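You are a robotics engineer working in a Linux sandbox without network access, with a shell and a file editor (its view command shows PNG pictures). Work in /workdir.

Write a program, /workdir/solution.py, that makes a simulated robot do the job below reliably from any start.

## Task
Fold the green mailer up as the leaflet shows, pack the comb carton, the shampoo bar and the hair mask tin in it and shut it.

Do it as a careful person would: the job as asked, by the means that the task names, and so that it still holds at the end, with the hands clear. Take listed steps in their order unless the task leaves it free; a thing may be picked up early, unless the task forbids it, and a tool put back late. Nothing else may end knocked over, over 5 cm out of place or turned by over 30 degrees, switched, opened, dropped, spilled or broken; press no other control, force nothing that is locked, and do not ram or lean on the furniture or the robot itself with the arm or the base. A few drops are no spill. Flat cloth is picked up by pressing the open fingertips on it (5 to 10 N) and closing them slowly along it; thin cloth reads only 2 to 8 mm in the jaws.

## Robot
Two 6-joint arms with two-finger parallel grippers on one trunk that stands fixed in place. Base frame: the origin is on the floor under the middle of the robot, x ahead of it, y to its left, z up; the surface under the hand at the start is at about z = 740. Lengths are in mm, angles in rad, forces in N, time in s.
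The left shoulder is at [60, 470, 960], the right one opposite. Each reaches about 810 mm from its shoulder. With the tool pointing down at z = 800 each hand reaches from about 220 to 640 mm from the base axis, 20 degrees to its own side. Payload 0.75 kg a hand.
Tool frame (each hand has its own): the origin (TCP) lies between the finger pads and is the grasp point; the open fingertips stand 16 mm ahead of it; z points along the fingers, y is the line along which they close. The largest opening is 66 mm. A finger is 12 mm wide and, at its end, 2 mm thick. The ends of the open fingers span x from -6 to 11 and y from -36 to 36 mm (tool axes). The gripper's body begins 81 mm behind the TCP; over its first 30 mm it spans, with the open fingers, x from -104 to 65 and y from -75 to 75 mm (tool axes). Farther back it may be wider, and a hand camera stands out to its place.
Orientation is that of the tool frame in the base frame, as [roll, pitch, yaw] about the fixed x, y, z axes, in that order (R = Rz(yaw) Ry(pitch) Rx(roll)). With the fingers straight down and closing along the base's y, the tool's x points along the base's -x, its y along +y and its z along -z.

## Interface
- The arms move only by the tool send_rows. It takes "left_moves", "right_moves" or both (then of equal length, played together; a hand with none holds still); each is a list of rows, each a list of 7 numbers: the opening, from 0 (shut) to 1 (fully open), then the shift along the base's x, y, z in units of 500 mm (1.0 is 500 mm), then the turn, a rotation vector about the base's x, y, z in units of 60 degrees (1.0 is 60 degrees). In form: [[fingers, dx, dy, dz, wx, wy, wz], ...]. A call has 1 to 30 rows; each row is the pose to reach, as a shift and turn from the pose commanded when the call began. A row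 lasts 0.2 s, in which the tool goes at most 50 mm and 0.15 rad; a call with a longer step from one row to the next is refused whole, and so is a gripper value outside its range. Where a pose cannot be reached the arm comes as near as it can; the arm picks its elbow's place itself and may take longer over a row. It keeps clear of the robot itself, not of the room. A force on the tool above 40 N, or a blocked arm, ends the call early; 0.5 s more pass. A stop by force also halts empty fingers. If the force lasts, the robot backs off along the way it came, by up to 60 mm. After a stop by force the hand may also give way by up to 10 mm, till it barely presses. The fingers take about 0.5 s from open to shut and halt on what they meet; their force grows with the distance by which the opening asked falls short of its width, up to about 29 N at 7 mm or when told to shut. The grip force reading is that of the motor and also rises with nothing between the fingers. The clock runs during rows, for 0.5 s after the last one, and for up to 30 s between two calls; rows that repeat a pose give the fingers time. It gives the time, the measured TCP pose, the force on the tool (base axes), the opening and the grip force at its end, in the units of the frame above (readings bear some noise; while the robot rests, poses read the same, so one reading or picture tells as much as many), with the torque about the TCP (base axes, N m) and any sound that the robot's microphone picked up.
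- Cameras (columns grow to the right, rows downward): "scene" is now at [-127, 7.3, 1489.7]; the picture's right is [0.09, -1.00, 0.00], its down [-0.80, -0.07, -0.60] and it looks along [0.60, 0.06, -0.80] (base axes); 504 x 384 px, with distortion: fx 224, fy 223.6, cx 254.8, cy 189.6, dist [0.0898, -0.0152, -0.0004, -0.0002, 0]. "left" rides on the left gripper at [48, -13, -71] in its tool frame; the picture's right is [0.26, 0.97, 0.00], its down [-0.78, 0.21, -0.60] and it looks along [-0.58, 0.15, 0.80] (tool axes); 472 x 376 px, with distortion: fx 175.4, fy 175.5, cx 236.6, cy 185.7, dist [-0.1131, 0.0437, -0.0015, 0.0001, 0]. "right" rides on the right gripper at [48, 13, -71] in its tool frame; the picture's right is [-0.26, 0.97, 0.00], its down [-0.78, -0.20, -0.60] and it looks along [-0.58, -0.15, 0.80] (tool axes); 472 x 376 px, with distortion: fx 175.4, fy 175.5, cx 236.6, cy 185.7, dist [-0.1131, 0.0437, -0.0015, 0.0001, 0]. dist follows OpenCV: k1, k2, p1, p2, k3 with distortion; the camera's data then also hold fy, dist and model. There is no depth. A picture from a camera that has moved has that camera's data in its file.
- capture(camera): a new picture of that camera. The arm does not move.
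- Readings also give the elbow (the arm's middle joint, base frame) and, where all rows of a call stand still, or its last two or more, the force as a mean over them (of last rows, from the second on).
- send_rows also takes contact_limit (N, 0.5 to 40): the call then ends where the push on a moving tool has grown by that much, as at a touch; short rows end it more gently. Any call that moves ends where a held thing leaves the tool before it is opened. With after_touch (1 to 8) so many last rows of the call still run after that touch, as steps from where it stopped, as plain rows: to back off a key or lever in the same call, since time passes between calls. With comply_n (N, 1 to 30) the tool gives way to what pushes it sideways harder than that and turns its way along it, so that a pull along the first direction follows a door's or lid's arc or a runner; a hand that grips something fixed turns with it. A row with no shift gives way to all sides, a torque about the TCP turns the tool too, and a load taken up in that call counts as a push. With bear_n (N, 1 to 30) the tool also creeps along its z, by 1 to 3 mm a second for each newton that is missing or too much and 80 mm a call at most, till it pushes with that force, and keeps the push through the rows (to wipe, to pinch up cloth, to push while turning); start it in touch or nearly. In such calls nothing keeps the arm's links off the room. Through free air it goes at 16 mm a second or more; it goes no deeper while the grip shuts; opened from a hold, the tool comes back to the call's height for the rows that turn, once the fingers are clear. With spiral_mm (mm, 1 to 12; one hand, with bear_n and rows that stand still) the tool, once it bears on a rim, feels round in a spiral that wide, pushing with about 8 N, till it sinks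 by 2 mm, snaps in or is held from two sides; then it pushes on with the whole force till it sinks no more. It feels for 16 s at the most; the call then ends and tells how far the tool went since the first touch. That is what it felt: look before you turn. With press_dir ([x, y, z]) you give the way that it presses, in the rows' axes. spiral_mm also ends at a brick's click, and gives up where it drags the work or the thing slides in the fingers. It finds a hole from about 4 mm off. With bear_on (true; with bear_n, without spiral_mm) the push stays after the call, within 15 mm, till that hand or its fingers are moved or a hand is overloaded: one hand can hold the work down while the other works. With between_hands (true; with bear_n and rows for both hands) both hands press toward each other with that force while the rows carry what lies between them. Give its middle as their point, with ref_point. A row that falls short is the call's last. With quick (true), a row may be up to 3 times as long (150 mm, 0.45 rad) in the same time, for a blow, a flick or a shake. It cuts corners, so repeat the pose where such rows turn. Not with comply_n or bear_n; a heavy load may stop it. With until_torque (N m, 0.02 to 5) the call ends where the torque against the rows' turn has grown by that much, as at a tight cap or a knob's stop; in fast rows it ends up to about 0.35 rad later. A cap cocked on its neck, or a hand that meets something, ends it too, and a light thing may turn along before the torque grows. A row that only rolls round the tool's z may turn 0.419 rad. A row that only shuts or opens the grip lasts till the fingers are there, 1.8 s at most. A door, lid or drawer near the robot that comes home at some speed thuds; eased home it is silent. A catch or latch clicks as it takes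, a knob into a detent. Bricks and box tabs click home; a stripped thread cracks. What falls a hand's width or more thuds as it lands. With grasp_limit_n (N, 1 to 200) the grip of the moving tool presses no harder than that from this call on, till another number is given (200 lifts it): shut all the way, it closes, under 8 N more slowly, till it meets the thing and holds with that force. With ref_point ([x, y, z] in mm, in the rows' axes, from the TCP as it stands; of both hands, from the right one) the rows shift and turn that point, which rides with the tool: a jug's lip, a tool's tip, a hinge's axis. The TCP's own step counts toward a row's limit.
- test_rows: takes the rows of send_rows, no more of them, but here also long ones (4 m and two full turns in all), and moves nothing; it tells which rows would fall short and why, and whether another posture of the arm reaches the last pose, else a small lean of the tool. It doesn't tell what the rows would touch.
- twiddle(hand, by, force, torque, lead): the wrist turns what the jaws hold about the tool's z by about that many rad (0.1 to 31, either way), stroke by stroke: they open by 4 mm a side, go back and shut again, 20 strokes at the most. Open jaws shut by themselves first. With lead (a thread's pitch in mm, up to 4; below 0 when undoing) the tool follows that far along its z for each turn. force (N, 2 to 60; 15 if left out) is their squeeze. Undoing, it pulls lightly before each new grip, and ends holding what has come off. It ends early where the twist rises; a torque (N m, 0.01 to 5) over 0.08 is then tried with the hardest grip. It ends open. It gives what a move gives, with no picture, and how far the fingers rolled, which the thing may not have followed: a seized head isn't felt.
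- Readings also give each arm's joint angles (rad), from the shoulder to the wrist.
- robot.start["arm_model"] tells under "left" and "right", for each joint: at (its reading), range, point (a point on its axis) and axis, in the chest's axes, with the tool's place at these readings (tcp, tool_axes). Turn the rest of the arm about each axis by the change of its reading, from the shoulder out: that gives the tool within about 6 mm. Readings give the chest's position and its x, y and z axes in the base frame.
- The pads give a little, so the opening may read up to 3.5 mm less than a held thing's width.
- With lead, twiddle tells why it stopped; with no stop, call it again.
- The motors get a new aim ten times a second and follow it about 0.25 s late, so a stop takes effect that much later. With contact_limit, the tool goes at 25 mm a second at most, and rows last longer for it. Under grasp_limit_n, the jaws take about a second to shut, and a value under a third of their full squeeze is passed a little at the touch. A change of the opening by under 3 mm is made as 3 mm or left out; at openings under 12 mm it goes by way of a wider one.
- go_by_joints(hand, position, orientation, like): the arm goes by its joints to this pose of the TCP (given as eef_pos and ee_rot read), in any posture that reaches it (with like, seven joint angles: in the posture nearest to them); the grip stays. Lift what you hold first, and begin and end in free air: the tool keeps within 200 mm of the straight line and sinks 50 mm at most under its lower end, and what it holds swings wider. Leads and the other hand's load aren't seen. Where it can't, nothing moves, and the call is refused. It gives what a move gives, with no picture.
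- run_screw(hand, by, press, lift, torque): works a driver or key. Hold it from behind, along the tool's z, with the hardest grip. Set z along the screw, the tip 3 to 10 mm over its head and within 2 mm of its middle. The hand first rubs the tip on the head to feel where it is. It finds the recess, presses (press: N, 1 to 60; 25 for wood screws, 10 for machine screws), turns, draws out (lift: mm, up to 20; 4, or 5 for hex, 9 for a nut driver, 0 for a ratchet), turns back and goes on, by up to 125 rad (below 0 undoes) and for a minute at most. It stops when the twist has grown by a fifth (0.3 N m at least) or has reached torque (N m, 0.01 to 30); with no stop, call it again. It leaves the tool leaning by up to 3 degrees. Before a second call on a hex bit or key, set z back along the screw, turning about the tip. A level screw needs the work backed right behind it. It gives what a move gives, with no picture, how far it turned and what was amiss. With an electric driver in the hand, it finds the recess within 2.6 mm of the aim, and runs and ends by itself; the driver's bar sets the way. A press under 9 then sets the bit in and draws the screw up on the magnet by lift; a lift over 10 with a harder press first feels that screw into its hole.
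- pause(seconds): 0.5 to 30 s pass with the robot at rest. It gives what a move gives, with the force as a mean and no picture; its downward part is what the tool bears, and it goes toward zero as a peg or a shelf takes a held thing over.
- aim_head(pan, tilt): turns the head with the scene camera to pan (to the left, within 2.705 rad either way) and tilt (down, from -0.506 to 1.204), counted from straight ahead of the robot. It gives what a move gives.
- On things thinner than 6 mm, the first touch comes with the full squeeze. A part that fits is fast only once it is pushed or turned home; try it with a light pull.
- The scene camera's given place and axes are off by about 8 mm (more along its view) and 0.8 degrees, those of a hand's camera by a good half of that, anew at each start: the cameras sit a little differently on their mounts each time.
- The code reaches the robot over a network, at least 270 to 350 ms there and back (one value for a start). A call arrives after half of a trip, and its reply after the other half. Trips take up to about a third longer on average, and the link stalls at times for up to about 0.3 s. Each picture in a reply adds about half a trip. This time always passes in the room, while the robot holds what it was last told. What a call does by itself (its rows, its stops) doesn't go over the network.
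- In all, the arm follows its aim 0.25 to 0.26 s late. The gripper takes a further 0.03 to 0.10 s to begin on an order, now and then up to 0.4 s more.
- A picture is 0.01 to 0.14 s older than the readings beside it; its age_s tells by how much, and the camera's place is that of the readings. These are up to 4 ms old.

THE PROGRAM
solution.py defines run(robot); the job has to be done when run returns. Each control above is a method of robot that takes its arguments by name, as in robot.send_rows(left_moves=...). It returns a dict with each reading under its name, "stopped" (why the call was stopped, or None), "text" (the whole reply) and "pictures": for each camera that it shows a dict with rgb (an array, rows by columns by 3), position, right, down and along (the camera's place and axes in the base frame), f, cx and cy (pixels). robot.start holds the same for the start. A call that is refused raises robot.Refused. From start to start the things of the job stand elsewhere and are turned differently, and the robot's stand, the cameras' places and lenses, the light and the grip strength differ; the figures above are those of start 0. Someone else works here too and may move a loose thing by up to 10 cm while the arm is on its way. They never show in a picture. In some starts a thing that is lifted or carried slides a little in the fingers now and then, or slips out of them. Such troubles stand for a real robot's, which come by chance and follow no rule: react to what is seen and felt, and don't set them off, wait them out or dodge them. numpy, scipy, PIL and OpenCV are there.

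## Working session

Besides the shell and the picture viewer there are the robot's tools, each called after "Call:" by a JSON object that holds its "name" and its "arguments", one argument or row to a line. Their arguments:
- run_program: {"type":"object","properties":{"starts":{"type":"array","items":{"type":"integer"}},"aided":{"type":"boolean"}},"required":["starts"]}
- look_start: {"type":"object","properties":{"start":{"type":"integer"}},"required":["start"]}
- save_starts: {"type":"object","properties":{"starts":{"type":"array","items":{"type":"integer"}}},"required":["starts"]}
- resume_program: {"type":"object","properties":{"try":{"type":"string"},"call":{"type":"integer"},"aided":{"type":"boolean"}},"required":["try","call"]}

Start 0 reads:
t: 0.0
left_eef_pos: [355.3, 221.5, 1067.1]
left_ee_rot: [3.133, -0.008, 3.14]
left_wrist_force: [0.3, -0.6, -0.2]
left_ft_torque: [-0.01, -0.02, -0.01]
left_finger_gap: 65.9
left_finger_force: 0.3
left_joint angles: [0.7, 0.098, 0.0, 1.426, 0.0, 1.63, 0.698]
left_elbow: [127.9, 412.9, 1252.9]
right_eef_pos: [330.6, -127.9, 1026.2]
right_ee_rot: [-3.131, -0.005, -3.141]
right_wrist_force: [-0.7, -0.3, 0.5]
right_ft_torque: [0.04, 0.05, 0.01]
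right_finger_gap: 65.9
right_finger_force: 0.1
right_joint angles: [0.902, 0.274, 0.0, 1.319, -0.002, 1.56, 0.901]
right_elbow: [145.8, -361.2, 1232.9]
chest position: [-0.1, 0.0, 960.0]
chest axes: [[1.0, 0.0, 0.0], [0.0, 1.0, 0.0], [0.0, 0.0, 1.0]]
head pan, tilt: [0.093, 0.927]
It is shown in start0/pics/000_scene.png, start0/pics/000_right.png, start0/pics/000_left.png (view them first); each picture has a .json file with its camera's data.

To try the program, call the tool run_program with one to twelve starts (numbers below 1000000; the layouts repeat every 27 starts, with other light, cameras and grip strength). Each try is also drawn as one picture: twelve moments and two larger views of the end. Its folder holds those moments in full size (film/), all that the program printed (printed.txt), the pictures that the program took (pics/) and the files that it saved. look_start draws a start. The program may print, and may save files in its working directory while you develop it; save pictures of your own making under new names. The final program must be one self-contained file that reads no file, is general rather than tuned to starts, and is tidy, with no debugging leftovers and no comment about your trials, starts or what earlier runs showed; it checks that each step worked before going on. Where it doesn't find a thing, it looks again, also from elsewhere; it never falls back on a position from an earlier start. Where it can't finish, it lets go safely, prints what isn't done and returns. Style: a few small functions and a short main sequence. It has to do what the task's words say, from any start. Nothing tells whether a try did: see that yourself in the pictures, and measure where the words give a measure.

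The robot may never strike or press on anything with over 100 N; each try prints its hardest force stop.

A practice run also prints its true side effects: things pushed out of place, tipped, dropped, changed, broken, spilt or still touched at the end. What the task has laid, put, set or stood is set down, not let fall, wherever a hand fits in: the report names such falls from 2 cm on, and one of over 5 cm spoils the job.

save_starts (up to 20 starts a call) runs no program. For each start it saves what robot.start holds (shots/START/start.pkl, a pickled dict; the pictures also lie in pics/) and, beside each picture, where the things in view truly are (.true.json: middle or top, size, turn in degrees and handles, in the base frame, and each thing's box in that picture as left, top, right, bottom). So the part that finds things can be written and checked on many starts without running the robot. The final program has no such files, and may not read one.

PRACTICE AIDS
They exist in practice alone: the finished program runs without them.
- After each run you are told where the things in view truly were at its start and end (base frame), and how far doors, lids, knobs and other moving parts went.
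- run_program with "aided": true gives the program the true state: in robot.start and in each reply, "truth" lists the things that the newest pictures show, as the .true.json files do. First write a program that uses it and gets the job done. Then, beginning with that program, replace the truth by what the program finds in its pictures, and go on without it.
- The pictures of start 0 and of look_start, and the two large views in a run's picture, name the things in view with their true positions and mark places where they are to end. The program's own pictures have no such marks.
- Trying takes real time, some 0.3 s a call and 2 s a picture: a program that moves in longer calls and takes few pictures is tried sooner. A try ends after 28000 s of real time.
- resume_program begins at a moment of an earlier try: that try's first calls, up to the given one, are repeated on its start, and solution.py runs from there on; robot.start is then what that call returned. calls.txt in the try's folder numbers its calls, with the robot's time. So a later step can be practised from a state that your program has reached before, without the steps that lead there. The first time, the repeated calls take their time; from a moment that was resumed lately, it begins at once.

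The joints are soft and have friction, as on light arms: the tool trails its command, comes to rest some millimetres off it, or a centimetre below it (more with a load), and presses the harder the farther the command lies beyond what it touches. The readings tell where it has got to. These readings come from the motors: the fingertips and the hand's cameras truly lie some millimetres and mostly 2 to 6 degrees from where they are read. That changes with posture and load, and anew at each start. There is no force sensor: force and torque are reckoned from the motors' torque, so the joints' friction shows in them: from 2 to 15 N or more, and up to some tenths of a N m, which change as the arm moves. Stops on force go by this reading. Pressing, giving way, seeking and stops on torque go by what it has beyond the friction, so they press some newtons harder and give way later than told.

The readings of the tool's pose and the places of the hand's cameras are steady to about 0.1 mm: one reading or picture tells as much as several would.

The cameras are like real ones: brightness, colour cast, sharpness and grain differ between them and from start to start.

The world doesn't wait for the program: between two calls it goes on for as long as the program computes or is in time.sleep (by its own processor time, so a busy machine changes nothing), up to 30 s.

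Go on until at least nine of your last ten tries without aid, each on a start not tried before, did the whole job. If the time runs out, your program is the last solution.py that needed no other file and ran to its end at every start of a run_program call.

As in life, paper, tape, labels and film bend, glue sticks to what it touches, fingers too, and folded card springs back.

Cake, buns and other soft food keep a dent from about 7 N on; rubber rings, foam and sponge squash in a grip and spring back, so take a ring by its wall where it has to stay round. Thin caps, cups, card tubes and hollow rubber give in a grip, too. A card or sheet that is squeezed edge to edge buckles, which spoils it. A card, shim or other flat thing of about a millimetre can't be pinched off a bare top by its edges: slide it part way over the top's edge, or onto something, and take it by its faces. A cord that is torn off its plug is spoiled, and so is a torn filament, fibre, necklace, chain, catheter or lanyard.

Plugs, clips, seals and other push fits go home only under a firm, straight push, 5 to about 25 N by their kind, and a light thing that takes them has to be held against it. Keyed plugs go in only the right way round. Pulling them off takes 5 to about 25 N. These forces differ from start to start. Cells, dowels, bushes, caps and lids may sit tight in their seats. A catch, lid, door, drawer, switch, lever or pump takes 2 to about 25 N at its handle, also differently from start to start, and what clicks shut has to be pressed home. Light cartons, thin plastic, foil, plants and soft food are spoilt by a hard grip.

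```bash
cd /workdir; ls -laR . | head -50; for f in start0/pics/*.json; do echo $f; cat $f; echo; done; nproc; free -g; python3 --version
```

```text
.:
total 16
drwxr-xr-x  4 agent agent 4096 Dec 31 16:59 .
drwxr-xr-x 22 root  root  4096 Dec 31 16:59 ..
drwxr-xr-x  2 agent agent 4096 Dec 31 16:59 pics
drwxr-xr-x  3 agent agent 4096 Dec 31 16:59 start0

./pics:
total 8
drwxr-xr-x 2 agent agent 4096 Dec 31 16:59 .
drwxr-xr-x 4 agent agent 4096 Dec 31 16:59 ..

./start0:
total 12
drwxr-xr-x 3 agent agent 4096 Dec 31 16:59 .
drwxr-xr-x 4 agent agent 4096 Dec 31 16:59 ..
drwxr-xr-x 2 agent agent 4096 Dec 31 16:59 pics

./start0/pics:
total 736
drwxr-xr-x 2 agent agent   4096 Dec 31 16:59 .
drwxr-xr-x 3 agent agent   4096 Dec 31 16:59 ..
-rw-r--r-- 1 agent agent    273 Jan  1  1970 000_left.json
-rw-r--r-- 1 agent agent 232760 Jan  1  1970 000_left.png
-rw-r--r-- 1 agent agent    278 Jan  1  1970 000_right.json
-rw-r--r-- 1 agent agent 224416 Jan  1  1970 000_right.png
-rw-r--r-- 1 agent agent    274 Jan  1  1970 000_scene.json
-rw-r--r-- 1 agent agent 270566 Jan  1  1970 000_scene.png
start0/pics/000_left.json
{"position": [306.4, 207.5, 1138.6], "right": [-0.254, 0.9671, 0.011], "down": [0.7809, 0.1984, 0.5924], "along": [0.5707, 0.1591, -0.8056], "f": 175.4, "cx": 236.6, "cy": 185.7, "fy": 175.5, "dist": [-0.1131, 0.0437, -0.0015, 0.0001, 0], "model": "radial", "age_s": 0.047}
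start0/pics/000_right.json
{"position": [283.5, -114.0, 1097.0], "right": [0.2559, 0.9666, -0.0114], "down": [0.7788, -0.1991, 0.5949], "along": [0.5727, -0.1611, -0.8038], "f": 175.4, "cx": 236.6, "cy": 185.7, "fy": 175.5, "dist": [-0.1131, 0.0437, -0.0015, 0.0001, 0], "model": "radial", "age_s": 0.025}
start0/pics/000_scene.json
{"position": [-127.0, 7.3, 1489.7], "right": [0.0916, -0.9958, 0.0], "down": [-0.7961, -0.0733, -0.6007], "along": [0.5982, 0.055, -0.7995], "f": 224.0, "cx": 254.8, "cy": 189.6, "fy": 223.6, "dist": [0.0898, -0.0152, -0.0004, -0.0002, 0], "model": "radial", "age_s": 0.022}
2
               total        used        free      shared  buff/cache   available
Mem:               3           0           3           0           0           3
Swap:              0           0           0
Python 3.13.15
```

View /workdir/start0/pics/000_scene.png

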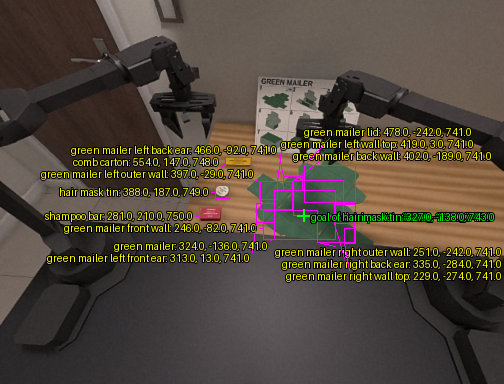

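View /workdir/start0/pics/000_right.png

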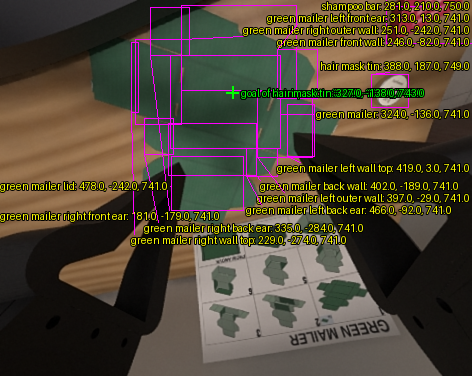

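View /workdir/start0/pics/000_left.png

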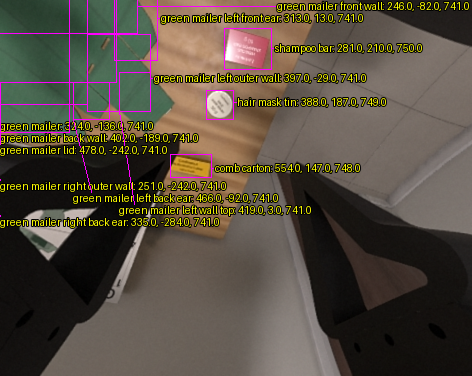

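Call:
{"name": "save_starts", "arguments": {
  "starts": [0,1,2,3,4,5,6,7,8,9,10,11,12,13,14,15,16,17,18,19]
}}

```text
shots/0: start.pkl, pics/000_scene.true.json, pics/000_right.true.json, pics/000_left.true.json
shots/1: start.pkl, pics/000_scene.true.json, pics/000_right.true.json, pics/000_left.true.json
shots/2: start.pkl, pics/000_scene.true.json, pics/000_right.true.json, pics/000_left.true.json
shots/3: start.pkl, pics/000_scene.true.json, pics/000_right.true.json, pics/000_left.true.json
shots/4: start.pkl, pics/000_scene.true.json, pics/000_right.true.json, pics/000_left.true.json
shots/5: start.pkl, pics/000_scene.true.json, pics/000_right.true.json, pics/000_left.true.json
shots/6: start.pkl, pics/000_scene.true.json, pics/000_right.true.json, pics/000_left.true.json
shots/7: start.pkl, pics/000_scene.true.json, pics/000_right.true.json, pics/000_left.true.json
shots/8: start.pkl, pics/000_scene.true.json, pics/000_right.true.json, pics/000_left.true.json
shots/9: start.pkl, pics/000_scene.true.json, pics/000_right.true.json, pics/000_left.true.json
shots/10: start.pkl, pics/000_scene.true.json, pics/000_right.true.json, pics/000_left.true.json
shots/11: start.pkl, pics/000_scene.true.json, pics/000_right.true.json, pics/000_left.true.json
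shots/12: start.pkl, pics/000_scene.true.json, pics/000_right.true.json, pics/000_left.true.json
shots/13: start.pkl, pics/000_scene.true.json, pics/000_right.true.json, pics/000_left.true.json
shots/14: start.pkl, pics/000_scene.true.json, pics/000_right.true.json, pics/000_left.true.json
shots/15: start.pkl, pics/000_scene.true.json, pics/000_right.true.json, pics/000_left.true.json
shots/16: start.pkl, pics/000_scene.true.json, pics/000_right.true.json, pics/000_left.true.json
shots/17: start.pkl, pics/000_scene.true.json, pics/000_right.true.json, pics/000_left.true.json
shots/18: start.pkl, pics/000_scene.true.json, pics/000_right.true.json, pics/000_left.true.json
shots/19: start.pkl, pics/000_scene.true.json, pics/000_right.true.json, pics/000_left.true.json
```

Call:
{"name": "save_starts", "arguments": {
  "starts": [20,21,22,23,24,25,26]
}}

```text
shots/20: start.pkl, pics/000_scene.true.json, pics/000_right.true.json, pics/000_left.true.json
shots/21: start.pkl, pics/000_scene.true.json, pics/000_right.true.json, pics/000_left.true.json
shots/22: start.pkl, pics/000_scene.true.json, pics/000_right.true.json, pics/000_left.true.json
shots/23: start.pkl, pics/000_scene.true.json, pics/000_right.true.json, pics/000_left.true.json
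shots/24: start.pkl, pics/000_scene.true.json, pics/000_right.true.json, pics/000_left.true.json
shots/25: start.pkl, pics/000_scene.true.json, pics/000_right.true.json, pics/000_left.true.json
shots/26: start.pkl, pics/000_scene.true.json, pics/000_right.true.json, pics/000_left.true.json
```

```bash
cd /workdir; ls -R shots/0; cat shots/0/pics/000_scene.true.json; python3 -c "
import pickle
s=pickle.load(open('shots/0/start.pkl','rb'))
for k,v in s.items():
    if k=='pictures':
        for c,p in v.items(): print(c,{a:(b if a!='rgb' else b.shape) for a,b in p.items()})
    else: print(k,v)
"; pip list 2>/dev/null
```

```text
shots/0:
pics
start.pkl

shots/0/pics:
000_left.json
000_left.png
000_left.true.json
000_right.json
000_right.png
000_right.true.json
000_scene.json
000_scene.png
000_scene.true.json
{"time_s": 0.0, "things": [{"name": "green mailer", "centre": [324.0, -136.0, 741.0], "size": [186.0, 118.0, 3.0], "yaw": -124.0, "tilt": 0, "foot_top_z": [740.0, 743.0], "box": [274, 190, 335, 239]}, {"name": "comb carton", "centre": [554.0, 147.0, 748.0], "size": [110.0, 42.0, 16.0], "yaw": 94.0, "tilt": 0, "foot_top_z": [740.0, 756.0], "box": [225, 157, 251, 167]}, {"name": "green mailer inside", "top": [327.0, -138.0, 743.0], "size": [142.0, 91.0], "yaw": -124.0}, {"name": "shampoo bar", "centre": [281.0, 210.0, 750.0], "size": [72.0, 48.0, 20.0], "yaw": -85.0, "tilt": 0, "foot_top_z": [740.0, 760.0], "box": [199, 207, 221, 221]}, {"name": "hair mask tin", "centre": [388.0, 187.0, 749.0], "size": [56.0, 56.0, 18.0], "yaw": 57.0, "tilt": 0, "foot_top_z": [740.0, 758.0], "box": [215, 185, 229, 198]}, {"name": "green mailer front wall", "centre": [246.0, -82.0, 741.0], "moves": "turns", "axis": [0.57, 0.82, 0.0], "pivot": [275.0, -102.0, 741.0], "now": 0.0, "shut_open":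 [90.0, 0.0], "box": [263, 210, 317, 239]}, {"name": "green mailer back wall", "centre": [402.0, -189.0, 741.0], "moves": "turns", "axis": [-0.57, -0.82, 0.0], "pivot": [372.0, -169.0, 741.0], "now": -0.0, "shut_open": [90.0, 0.0], "box": [293, 180, 343, 215]}, {"name": "green mailer left outer wall", "centre": [397.0, -29.0, 741.0], "moves": "turns", "axis": [0.82, -0.57, 0.0], "pivot": [376.0, -59.0, 741.0], "now": -0.0, "shut_open": [90.0, 0.0], "box": [260, 181, 292, 209]}, {"name": "green mailer right outer wall", "centre": [251.0, -242.0, 741.0], "moves": "turns", "axis": [-0.82, 0.57, 0.0], "pivot": [271.0, -212.0, 741.0], "now": -0.0, "shut_open": [90.0, 0.0], "box": [317, 216, 354, 242]}, {"name": "green mailer left front ear", "centre": [313.0, 13.0, 741.0], "handles": [[327.0, 28.0, 741.0]], "moves": "turns", "axis": [0.82, -0.57, 0.0], "pivot": [296.0, -8.0, 741.0], "now": -0.0, "shut_open": [90.0, 0.0], "box": [256, 203, 274, 222]}, {"name": "green mailer left back ear", "centre": [466.0, -92.0, 741.0], "handles": [[475.0, -73.0, 741.0]], "moves": "turns", "axis": [0.82, -0.57, 0.0], "pivot": [453.0, -115.0, 741.0], "now": 0.0, "shut_open": [90.0, 0.0], "box": [283, 176, 302, 190]}, {"name": "green mailer right front ear", "centre": [181.0, -179.0, 741.0], "handles": [[173.0, -198.0, 741.0]], "moves": "turns", "axis": [-0.82, 0.57, 0.0], "pivot": [194.0, -156.0, 741.0], "now": -0.0, "shut_open": [90.0, 0.0]}, {"name": "green mailer left wall top", "centre": [419.0, 3.0, 741.0], "moves": "turns", "axis": [0.82, -0.57, 0.0], "pivot": [417.0, 0.0, 741.0], "now": 0.0, "shut_open": [90.0, 0.0], "box": [259, 181, 277, 199]}, {"name": "green mailer right back ear", "centre": [335.0, -284.0, 741.0], "handles": [[320.0, -299.0, 741.0]], "moves": "turns", "axis": [-0.82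, 0.57, 0.0], "pivot": [351.0, -264.0, 741.0], "now": 0.0, "shut_open": [90.0, 0.0], "box": [334, 204, 355, 223]}, {"name": "green mailer right wall top", "centre": [229.0, -274.0, 741.0], "moves": "turns", "axis": [-0.82, 0.57, 0.0], "pivot": [231.0, -271.0, 741.0], "now": 0.0, "shut_open": [90.0, 0.0], "box": [344, 228, 355, 243]}, {"name": "green mailer lid", "centre": [478.0, -242.0, 741.0], "moves": "turns", "axis": [-0.57, -0.82, 0.0], "pivot": [431.0, -209.0, 741.0], "now": -0.0, "shut_open": [90.0, 0.0], "box": [304, 165, 355, 202]}]}stopped None
text t: 0.0
left_eef_pos: [355.3, 221.5, 1067.1]
left_ee_rot: [3.133, -0.008, 3.14]
left_wrist_force: [0.3, -0.6, -0.2]
left_ft_torque: [-0.01, -0.02, -0.01]
left_finger_gap: 65.9
left_finger_force: 0.3
left_joint angles: [0.7, 0.098, 0.0, 1.426, 0.0, 1.63, 0.698]
left_elbow: [127.9, 412.9, 1252.9]
right_eef_pos: [330.6, -127.9, 1026.2]
right_ee_rot: [-3.131, -0.005, -3.141]
right_wrist_force: [-0.7, -0.3, 0.5]
right_ft_torque: [0.04, 0.05, 0.01]
right_finger_gap: 65.9
right_finger_force: 0.1
right_joint angles: [0.902, 0.274, 0.0, 1.319, -0.002, 1.56, 0.901]
right_elbow: [145.8, -361.2, 1232.9]
chest position: [-0.1, 0.0, 960.0]
chest axes: [[1.0, 0.0, 0.0], [0.0, 1.0, 0.0], [0.0, 0.0, 1.0]]
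head pan, tilt: [0.093, 0.927]
t 0.0
left_eef_pos [355.3, 221.5, 1067.1]
left_ee_rot [3.133, -0.008, 3.14]
left_wrist_force [0.3, -0.6, -0.2]
left_ft_torque [-0.01, -0.02, -0.01]
left_finger_gap 65.9
left_finger_force 0.3
left_joint angles [0.7, 0.098, 0.0, 1.426, 0.0, 1.63, 0.698]
left_elbow [127.9, 412.9, 1252.9]
right_eef_pos [330.6, -127.9, 1026.2]
right_ee_rot [-3.131, -0.005, -3.141]
right_wrist_force [-0.7, -0.3, 0.5]
right_ft_torque [0.04, 0.05, 0.01]
right_finger_gap 65.9
right_finger_force 0.1
right_joint angles [0.902, 0.274, 0.0, 1.319, -0.002, 1.56, 0.901]
right_elbow [145.8, -361.2, 1232.9]
chest position [-0.1, 0.0, 960.0]
chest axes [[1.0, 0.0, 0.0], [0.0, 1.0, 0.0], [0.0, 0.0, 1.0]]
head pan, tilt [0.093, 0.927]
scene {'position': array([-127. ,    7.3, 1489.7]), 'right': array([ 0.0916, -0.9958,  0.    ]), 'down': array([-0.7961, -0.0733, -0.6007]), 'along': array([ 0.5982,  0.055 , -0.7995]), 'f': 224.0, 'cx': 254.8, 'cy': 189.6, 'fy': 223.6, 'dist': array([ 0.0898, -0.0152, -0.0004, -0.0002,  0.    ]), 'model': 'radial', 'age_s': 0.022, 'rgb': (384, 504, 3)}
right {'position': array([ 283.5, -114. , 1097. ]), 'right': array([ 0.2559,  0.9666, -0.0114]), 'down': array([ 0.7788, -0.1991,  0.5949]), 'along': array([ 0.5727, -0.1611, -0.8038]), 'f': 175.4, 'cx': 236.6, 'cy': 185.7, 'fy': 175.5, 'dist': array([-1.131e-01,  4.370e-02, -1.500e-03,  1.000e-04,  0.000e+00]), 'model': 'radial', 'age_s': 0.025, 'rgb': (376, 472, 3)}
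left {'position': array([ 306.4,  207.5, 1138.6]), 'right': array([-0.254 ,  0.9671,  0.011 ]), 'down': array([0.7809, 0.1984, 0.5924]), 'along': array([ 0.5707,  0.1591, -0.8056]), 'f': 175.4, 'cx': 236.6, 'cy': 185.7, 'fy': 175.5, 'dist': array([-1.131e-01,  4.370e-02, -1.500e-03,  1.000e-04,  0.000e+00]), 'model': 'radial', 'age_s': 0.047, 'rgb': (376, 472, 3)}
arm_model {'left': {'at': [0.69988, 0.09809, 0.0, 1.42576, -0.00087, 1.63066, 0.69761], 'range': [[-3.05433, 3.05433], [-1.81514, 1.22173], [0.0, 0.0], [0.03491, 3.10669], [-3.05433, 3.05433], [-1.8326, 2.19911], [-3.05433, 3.05433]], 'point': [[60.0, 470.0, -48.0], [60.0, 470.0, 0.0], [60.0, 470.0, 0.0], [127.8, 412.9, 292.7], [280.6, 284.2, 302.1], [357.0, 219.9, 306.8], [356.0, 220.8, 202.1]], 'axis': [[0.0, 0.0, -1.0], [0.6442, 0.7649, 0.0], [0.0, 0.0, 0.0], [0.6442, 0.7649, 0.0], [-0.764, 0.6435, -0.047], [0.6441, 0.7649, 0.0008], [0.0093, -0.0088, 0.9999]], 'slides': [False, False, False, False, False, False, False], 'tcp': [355.2, 221.6, 107.1], 'tool_axes': [[-1.0, 0.0015, 0.0085], [0.0016, 1.0, 0.0088], [-0.0085, 0.0088, -0.9999]]}, 'right': {'at': [0.90216, 0.27402, 0.0, 1.31947, -0.0014, 1.56067, 0.90094], 'range': [[-3.05433, 3.05433], [-1.81514, 1.22173], [0.0, 0.0], [0.03491, 3.10669], [-3.05433, 3.05433], [-1.8326, 2.19911], [-3.05433, 3.05433]], 'point': [[60.0, -470.0, -48.1], [60.0, -470.0, 0.0], [60.0, -470.0, 0.0], [145.9, -361.3, 272.7], [269.8, -204.4, 268.2], [331.8, -126.0, 265.9], [331.1, -127.1, 161.2]], 'axis': [[0.0, 0.0, 1.0], [-0.7847, 0.6199, 0.0], [0.0, 0.0, 0.0], [-0.7847, 0.6199, 0.0], [0.6198, 0.7845, -0.0226], [-0.7847, 0.6199, -0.0015], [-0.0066, -0.0107, -0.9999]], 'slides': [False, False, False, False, False, False, False], 'tcp': [330.5, -128.1, 66.2], 'tool_axes': [[-1.0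, -0.0004, 0.0058], [-0.0004, 0.9999, -0.0107], [-0.0058, -0.0107, -0.9999]]}}
```

```bash
cd /workdir; mkdir -p v; cat > mont.py <<'E'
import sys, cv2, numpy as np
def mont(files, out, cols=3, scale=1.0, labels=None):
    ims=[]
    for i,f in enumerate(files):
        im=cv2.imread(f) if isinstance(f,str) else f
        if scale!=1: im=cv2.resize(im,None,fx=scale,fy=scale,interpolation=cv2.INTER_CUBIC if scale>1 else cv2.INTER_AREA)
        im=im.copy()
        lab=labels[i] if labels else (f[-28:] if isinstance(f,str) else str(i))
        cv2.putText(im,lab,(3,12),cv2.FONT_HERSHEY_SIMPLEX,0.45,(0,255,255),1)
        ims.append(im)
    h=max(i.shape[0] for i in ims); w=max(i.shape[1] for i in ims)
    rows=(len(ims)+cols-1)//cols
    M=np.zeros((rows*h,cols*w,3),np.uint8)
    for k,im in enumerate(ims):
        M[k//cols*h:k//cols*h+im.shape[0],k%cols*w:k%cols*w+im.shape[1]]=im
    cv2.imwrite(out,M)
if __name__=='__main__':
    mont(sys.argv[4:],sys.argv[1],int(sys.argv[2]),float(sys.argv[3]))
E
python3 mont.py v/a.png 4 1 $(for i in 0 1 2 3 4 5 6 7 8 9 10 11; do echo shots/$i/pics/000_scene.png; done)
python3 - <<'E'
import json,pickle
for i in range(27):
    T={}
    for c in ['scene','left','right']:
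        for t in json.load(open(f'shots/{i}/pics/000_{c}.true.json'))['things']: T[t['name']]=t
    s=pickle.load(open(f'shots/{i}/start.pkl','rb'))
    print(i,end=' ')
    for n in ['green mailer','comb carton','shampoo bar','hair mask tin']:
        t=T.get(n)
        print(t and (list(map(int,t['centre'])),list(map(int,t['size'])),int(t['yaw'])),end=' ')
    print(T['green mailer inside']['size'], [n for n in T if 'mailer' not in n and n not in ['comb carton','shampoo bar','hair mask tin']])
E
```

```text
0 ([324, -136, 741], [186, 118, 3], -124) ([554, 147, 748], [110, 42, 16], 94) ([281, 210, 750], [72, 48, 20], -85) ([388, 187, 749], [56, 56, 18], 57) [142.0, 91.0] []
1 ([344, -108, 741], [186, 118, 3], -99) ([554, 131, 748], [110, 42, 16], 8) ([320, 216, 750], [72, 48, 20], -120) ([486, 237, 749], [56, 56, 18], -101) [142.0, 91.0] []
2 ([317, -165, 741], [186, 118, 3], -97) ([531, 133, 748], [110, 42, 16], -119) ([322, 144, 750], [72, 48, 20], -71) ([403, 164, 749], [56, 56, 18], -87) [142.0, 91.0] []
3 ([343, -100, 741], [186, 118, 3], -106) ([564, 165, 748], [110, 42, 16], 141) ([304, 251, 750], [72, 48, 20], -176) ([441, 270, 749], [56, 56, 18], -106) [142.0, 91.0] []
4 ([336, -100, 741], [186, 118, 3], -71) ([579, 148, 748], [110, 42, 16], -115) ([340, 215, 750], [72, 48, 20], 106) ([505, 260, 749], [56, 56, 18], 81) [142.0, 91.0] []
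5 ([307, -153, 741], [186, 118, 3], -118) ([555, -45, 748], [110, 42, 16], 176) ([333, 109, 750], [72, 48, 20], 79) ([502, 80, 749], [56, 56, 18], 101) [142.0, 91.0] []
6 ([330, -105, 741], [186, 118, 3], -90) ([405, 205, 748], [110, 42, 16], -58) ([301, 190, 750], [72, 48, 20], -109) ([597, 232, 749], [56, 56, 18], 55) [142.0, 91.0] []
7 ([299, -259, 741], [186, 118, 3], -106) ([603, -47, 748], [110, 42, 16], 1) ([407, 65, 750], [72, 48, 20], -90) ([457, -37, 749], [56, 56, 18], -37) [142.0, 91.0] []
8 ([353, -99, 741], [186, 118, 3], -116) ([586, 181, 748], [110, 42, 16], -138) ([316, 224, 750], [72, 48, 20], 36) ([472, 227, 749], [56, 56, 18], 7) [142.0, 91.0] []
9 ([345, -78, 741], [186, 118, 3], -98) ([568, 249, 748], [110, 42, 16], 157) ([431, 246, 750], [72, 48, 20], 174) ([485, 117, 749], [56, 56, 18], -18) [142.0, 91.0] []
10 ([327, -95, 741], [186, 118, 3], -52) ([444, 229, 748], [110, 42, 16], -83) ([557, 222, 750], [72, 48, 20], -52) ([345, 185, 749], [56, 56, 18], 160) [142.0, 91.0] []
11 ([388, -117, 741], [186, 118, 3], -119) ([605, 161, 748], [110, 42, 16], -67) ([366, 145, 750], [72, 48, 20], -83) ([497, 172, 749], [56, 56, 18], 87) [142.0, 91.0] []
12 ([357, -157, 741], [186, 118, 3], -117) ([441, 167, 748], [110, 42, 16], -130) ([594, 53, 750], [72, 48, 20], -111) ([321, 94, 749], [56, 56, 18], -115) [142.0, 91.0] []
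13 ([300, -200, 741], [186, 118, 3], -109) ([544, -54, 748], [110, 42, 16], 172) ([401, 115, 750], [72, 48, 20], -41) ([527, 161, 749], [56, 56, 18], -67) [142.0, 91.0] []
14 ([395, -198, 741], [186, 118, 3], -115) ([409, 223, 748], [110, 42, 16], 167) ([312, 139, 750], [72, 48, 20], -13) ([516, 129, 749], [56, 56, 18], -156) [142.0, 91.0] []
15 ([319, -130, 741], [186, 118, 3], -63) ([566, 238, 748], [110, 42, 16], -43) ([293, 233, 750], [72, 48, 20], 2) ([386, 181, 749], [56, 56, 18], -169) [142.0, 91.0] []
16 ([312, -93, 741], [186, 118, 3], -67) ([424, 240, 748], [110, 42, 16], -109) ([603, 223, 750], [72, 48, 20], -158) ([333, 206, 749], [56, 56, 18], 160) [142.0, 91.0] []
17 ([290, -83, 741], [186, 118, 3], -103) ([592, 120, 748], [110, 42, 16], 5) ([332, 210, 750], [72, 48, 20], -171) ([489, 219, 749], [56, 56, 18], 0) [142.0, 91.0] []
18 ([289, -91, 741], [186, 118, 3], -72) ([525, 113, 748], [110, 42, 16], -7) ([459, 200, 750], [72, 48, 20], 132) ([367, 179, 749], [56, 56, 18], 91) [142.0, 91.0] []
19 ([269, -62, 741], [186, 118, 3], -91) ([595, 198, 748], [110, 42, 16], -150) ([368, 247, 750], [72, 48, 20], -87) ([466, 175, 749], [56, 56, 18], -77) [142.0, 91.0] []
20 ([360, -157, 741], [186, 118, 3], -111) ([654, 185, 748], [110, 42, 16], 158) ([408, 214, 750], [72, 48, 20], -66) ([491, 164, 749], [56, 56, 18], 5) [142.0, 91.0] []
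21 ([357, -160, 741], [186, 118, 3], -104) ([633, 69, 748], [110, 42, 16], -169) ([480, 189, 750], [72, 48, 20], -168) ([510, 90, 749], [56, 56, 18], -63) [142.0, 91.0] []
22 ([311, -141, 741], [186, 118, 3], -66) ([583, 125, 748], [110, 42, 16], 166) ([318, 187, 750], [72, 48, 20], -94) ([464, 178, 749], [56, 56, 18], 67) [142.0, 91.0] []
23 ([327, -110, 741], [186, 118, 3], -129) ([572, 154, 748], [110, 42, 16], -85) ([420, 163, 750], [72, 48, 20], 152) ([317, 179, 749], [56, 56, 18], -165) [142.0, 91.0] []
24 ([289, -205, 741], [186, 118, 3], -113) ([524, -18, 748], [110, 42, 16], -133) ([303, 149, 750], [72, 48, 20], -119) ([417, 211, 749], [56, 56, 18], 123) [142.0, 91.0] []
25 ([377, -151, 741], [186, 118, 3], -114) ([520, 200, 748], [110, 42, 16], 15) ([487, 109, 750], [72, 48, 20], 158) ([364, 149, 749], [56, 56, 18], 63) [142.0, 91.0] []
26 ([363, -148, 741], [186, 118, 3], -111) ([565, 137, 748], [110, 42, 16], 129) ([353, 166, 750], [72, 48, 20], -88) ([454, 182, 749], [56, 56, 18], 131) [142.0, 91.0] []
```

View /workdir/v/a.png

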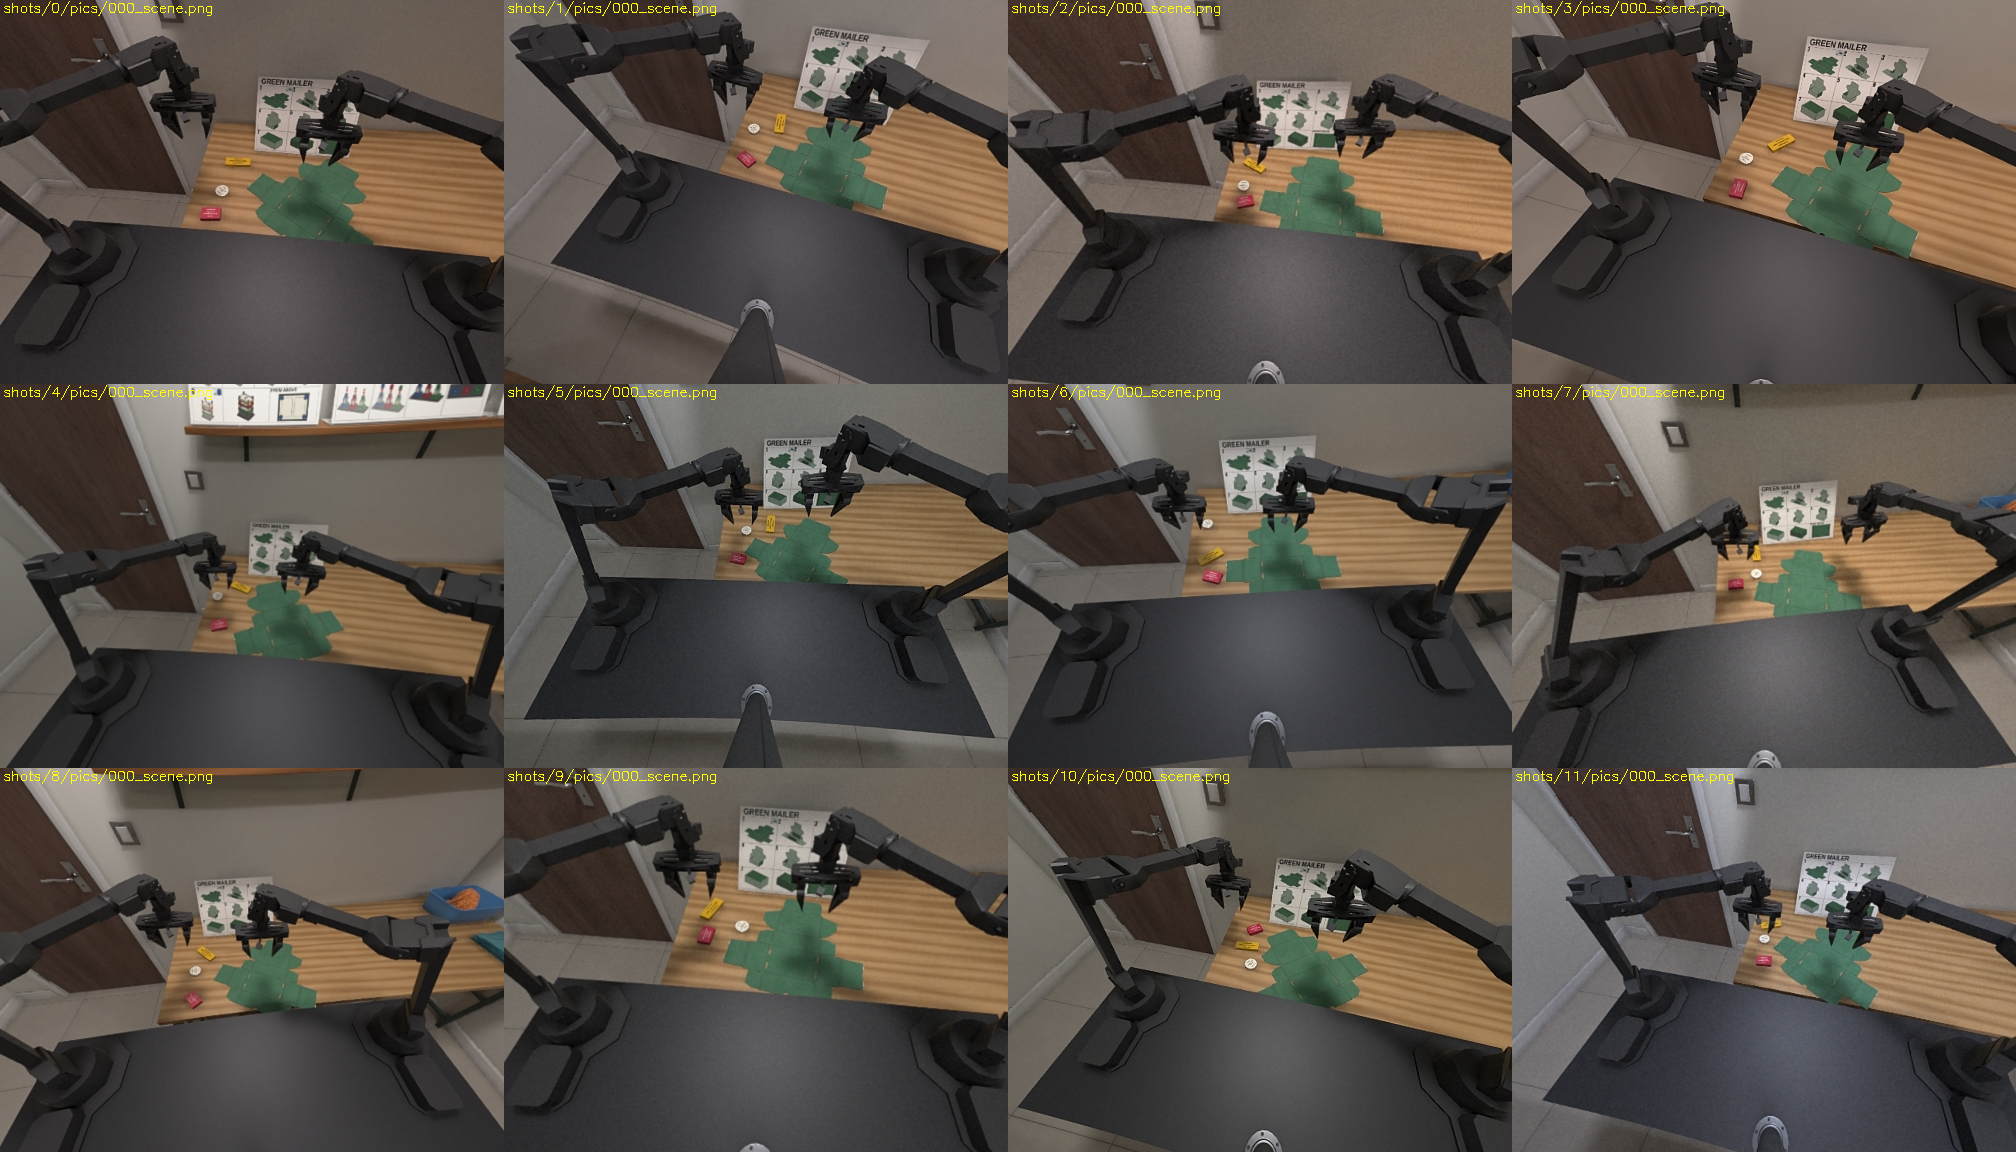

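```bash
cd /workdir; python3 mont.py v/a.png 4 1 $(for i in 0 1 2 3 4 5 6 7 8 9 10 11; do echo shots/$i/pics/000_right.png; done)
python3 - <<'E'
import json,numpy as np
np.set_printoptions(precision=1,suppress=True)
acc={}
for i in range(27):
    T={}
    for c in ['scene','left','right']:
        for t in json.load(open(f'shots/{i}/pics/000_{c}.true.json'))['things']: T[t['name']]=t
    m=T['green mailer']; a=np.radians(m['yaw']); c=np.array(m['centre'])
    R=np.array([[np.cos(a),-np.sin(a),0],[np.sin(a),np.cos(a),0],[0,0,1]])
    for n,t in T.items():
        if 'pivot' in t:
            acc.setdefault(n,[]).append(np.r_[R.T@(t['pivot']-c),R.T@(t['centre']-c),R.T@t['axis'],R.T@(t.get('handles',[c])[0]-c),t['shut_open']])
        if 'inside' in n: acc.setdefault(n,[]).append(R.T@(t['top']-c))
for n,v in acc.items(): print(n,len(v),np.mean(v,0))
E
```

```text
green mailer inside 27 [-0.1  4.   2. ]
green mailer front wall 24 [  0.  -59.    0.   -0.1 -94.2   0.   -1.    0.    0.    0.    0.    0.
  90.    0. ]
green mailer back wall 27 [-0.1 58.9  0.  -0.1 94.6  0.   1.   0.   0.   0.   0.   0.  90.   0. ]
green mailer left outer wall 27 [ -93.3   -0.     0.  -129.1   -0.1    0.    -0.     1.     0.     0.
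    0.     0.    90.     0. ]
green mailer right outer wall 27 [ 93.2   0.1   0.  129.1  -0.    0.    0.   -1.    0.    0.    0.    0.
  90.    0. ]
green mailer left front ear 20 [ -89.8  -95.2    0.  -116.4  -93.1    0.    -0.     1.     0.  -136.8
  -89.2    0.    90.     0. ]
green mailer left back ear 25 [ -89.9   95.2    0.  -116.4   92.9    0.    -0.     1.     0.  -136.9
   89.1    0.    90.     0. ]
green mailer right front ear 20 [ 89.8 -95.3   0.  116.3 -93.3   0.   -0.   -1.    0.  136.8 -89.3   0.
  90.    0. ]
green mailer left wall top 21 [-164.3   -0.2    0.  -167.9   -0.2    0.    -0.     1.     0.     0.
    0.     0.    90.     0. ]
green mailer right back ear 26 [ 89.7  95.1   0.  116.2  93.1   0.    0.   -1.    0.  136.9  89.3   0.
  90.    0. ]
green mailer right wall top 22 [164.3  -0.    0.  167.8  -0.2   0.   -0.   -1.    0.    0.    0.    0.
  90.    0. ]
green mailer lid 14 [  0.  129.8   0.   -0.1 187.3   0.    1.    0.    0.    0.    0.    0.
  90.    0. ]
green mailer left inner wall 20 [-171.1   -0.2    0.  -206.1   -0.1    0.    -0.     1.     0.  -233.4
   -0.3    0.    90.     0. ]
green mailer right lid wing 8 [ 81.5 185.8   0.  107.9 187.6   0.    0.   -1.    0.  135.3 198.7   0.
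  90.    0. ]
green mailer right inner wall 5 [170.8  -0.    0.  205.9  -0.1   0.    0.   -1.    0.  233.1  -0.1   0.
  90.    0. ]
green mailer left lid wing 7 [ -82.8  185.5    0.  -109.3  186.9    0.    -0.     1.     0.  -136.9
  198.     0.    90.     0. ]
green mailer tuck flap 3 [ -0.8 244.7   0.   -1.  276.6   0.    1.    0.    0.   -1.  300.6   0.
  90.    0. ]
```

View /workdir/v/a.png

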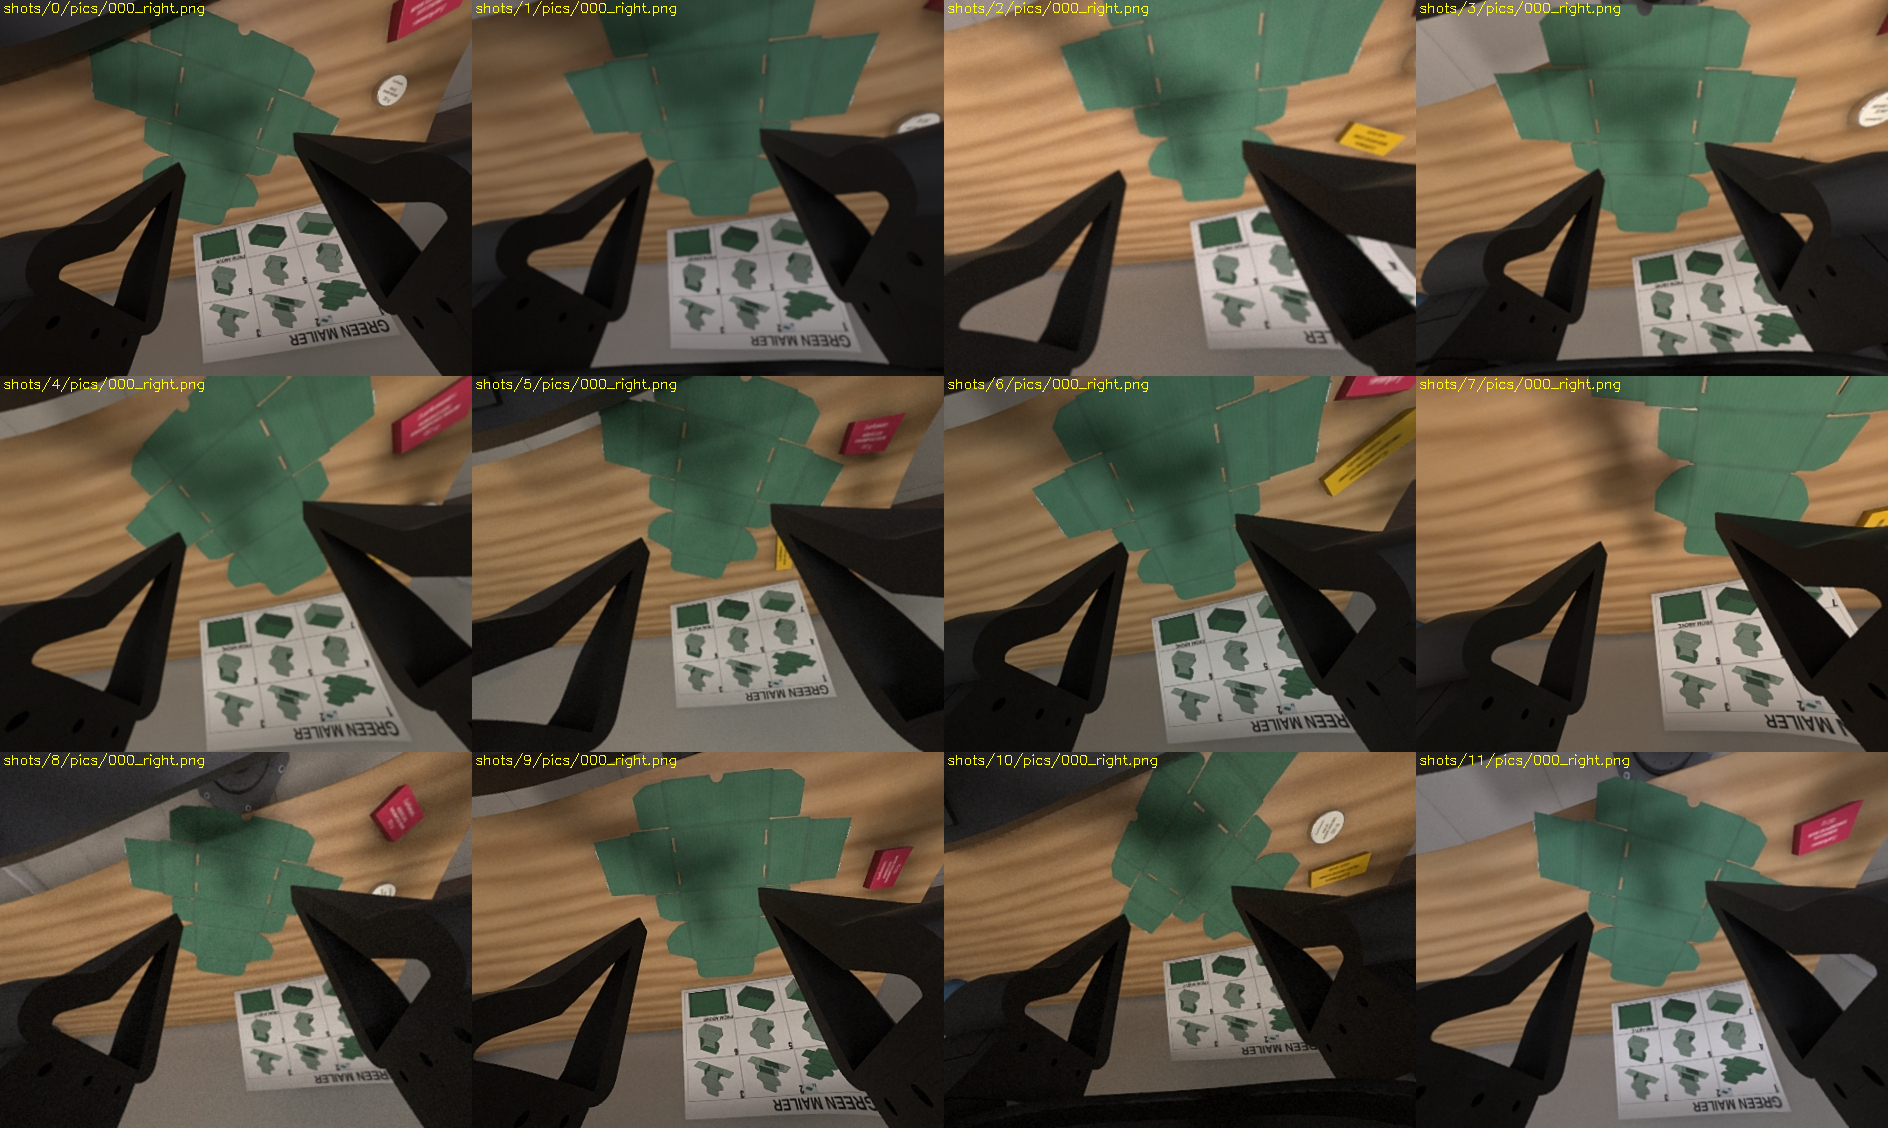

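```bash
cd /workdir; cat > solution.py <<'E'
import numpy as np, cv2, pickle
from scipy.spatial.transform import Rotation as Rot
np.set_printoptions(precision=1,suppress=True,linewidth=200)
DOWN=np.array([[-1.,0,0],[0,1,0],[0,0,-1]])
def rot(ax,deg): return Rot.from_rotvec(np.array(ax,float)/np.linalg.norm(ax)*np.radians(deg)).as_matrix()
class A:
    def __init__(s,robot):
        s.r=robot; s.last=robot.start
        s.p={h:np.array(robot.start[h+'_eef_pos']) for h in('left','right')}
        s.R={h:Rot.from_euler('xyz',robot.start[h+'_ee_rot']).as_matrix() for h in('left','right')}
        s.g={'left':1,'right':1}
    def go(s,h,p,R=None,g=None,step=40,**k):
        p=np.array(p,float); R=s.R[h] if R is None else R; g=s.g[h] if g is None else g
        d=p-s.p[h]; w=Rot.from_matrix(R@s.R[h].T).as_rotvec()
        n=int(max(np.linalg.norm(d)/step,np.linalg.norm(w)/.12,0))+1
        rows=[[g,*(d*i/n/500),*(w*i/n/np.radians(60))] for i in range(1,n+1)]
        o=s.r.send_rows(**{h+'_moves':[list(map(float,r)) for r in rows]},**k)
        s.p[h]=p; s.R[h]=R; s.g[h]=g; s.last=o
        print(h,'cmd',p,'err',np.array(o[h+'_eef_pos'])-p,np.degrees(Rot.from_matrix(Rot.from_euler('xyz',o[h+'_ee_rot']).as_matrix()@R.T).as_rotvec()),'F',o[h+'_wrist_force'],o['stopped'],list(o['pictures']))
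        return o
def run(robot):
    a=A(robot)
    print([m for m in dir(robot) if not m.startswith('_')])
    o=a.go('left',[350,400,1060])
    print(o['text'])
    a.go('right',[330,-400,1060])
    o=robot.capture(camera='scene'); print(o['text']); print(o.keys())
    a.go('right',[330,-130,1060])
    robot.capture(camera='right')
    R=rot([0,1,0],-45)@DOWN
    a.go('right',[520,-150,930],R)
    robot.capture(camera='right')
    R=rot([0,1,0],-65)@DOWN
    for y in(-80,-160,-240):
      for z in (960,890,830):
        a.go('right',[660,y,z],R)
        robot.capture(camera='right')
E
```

```text
(no output)
```

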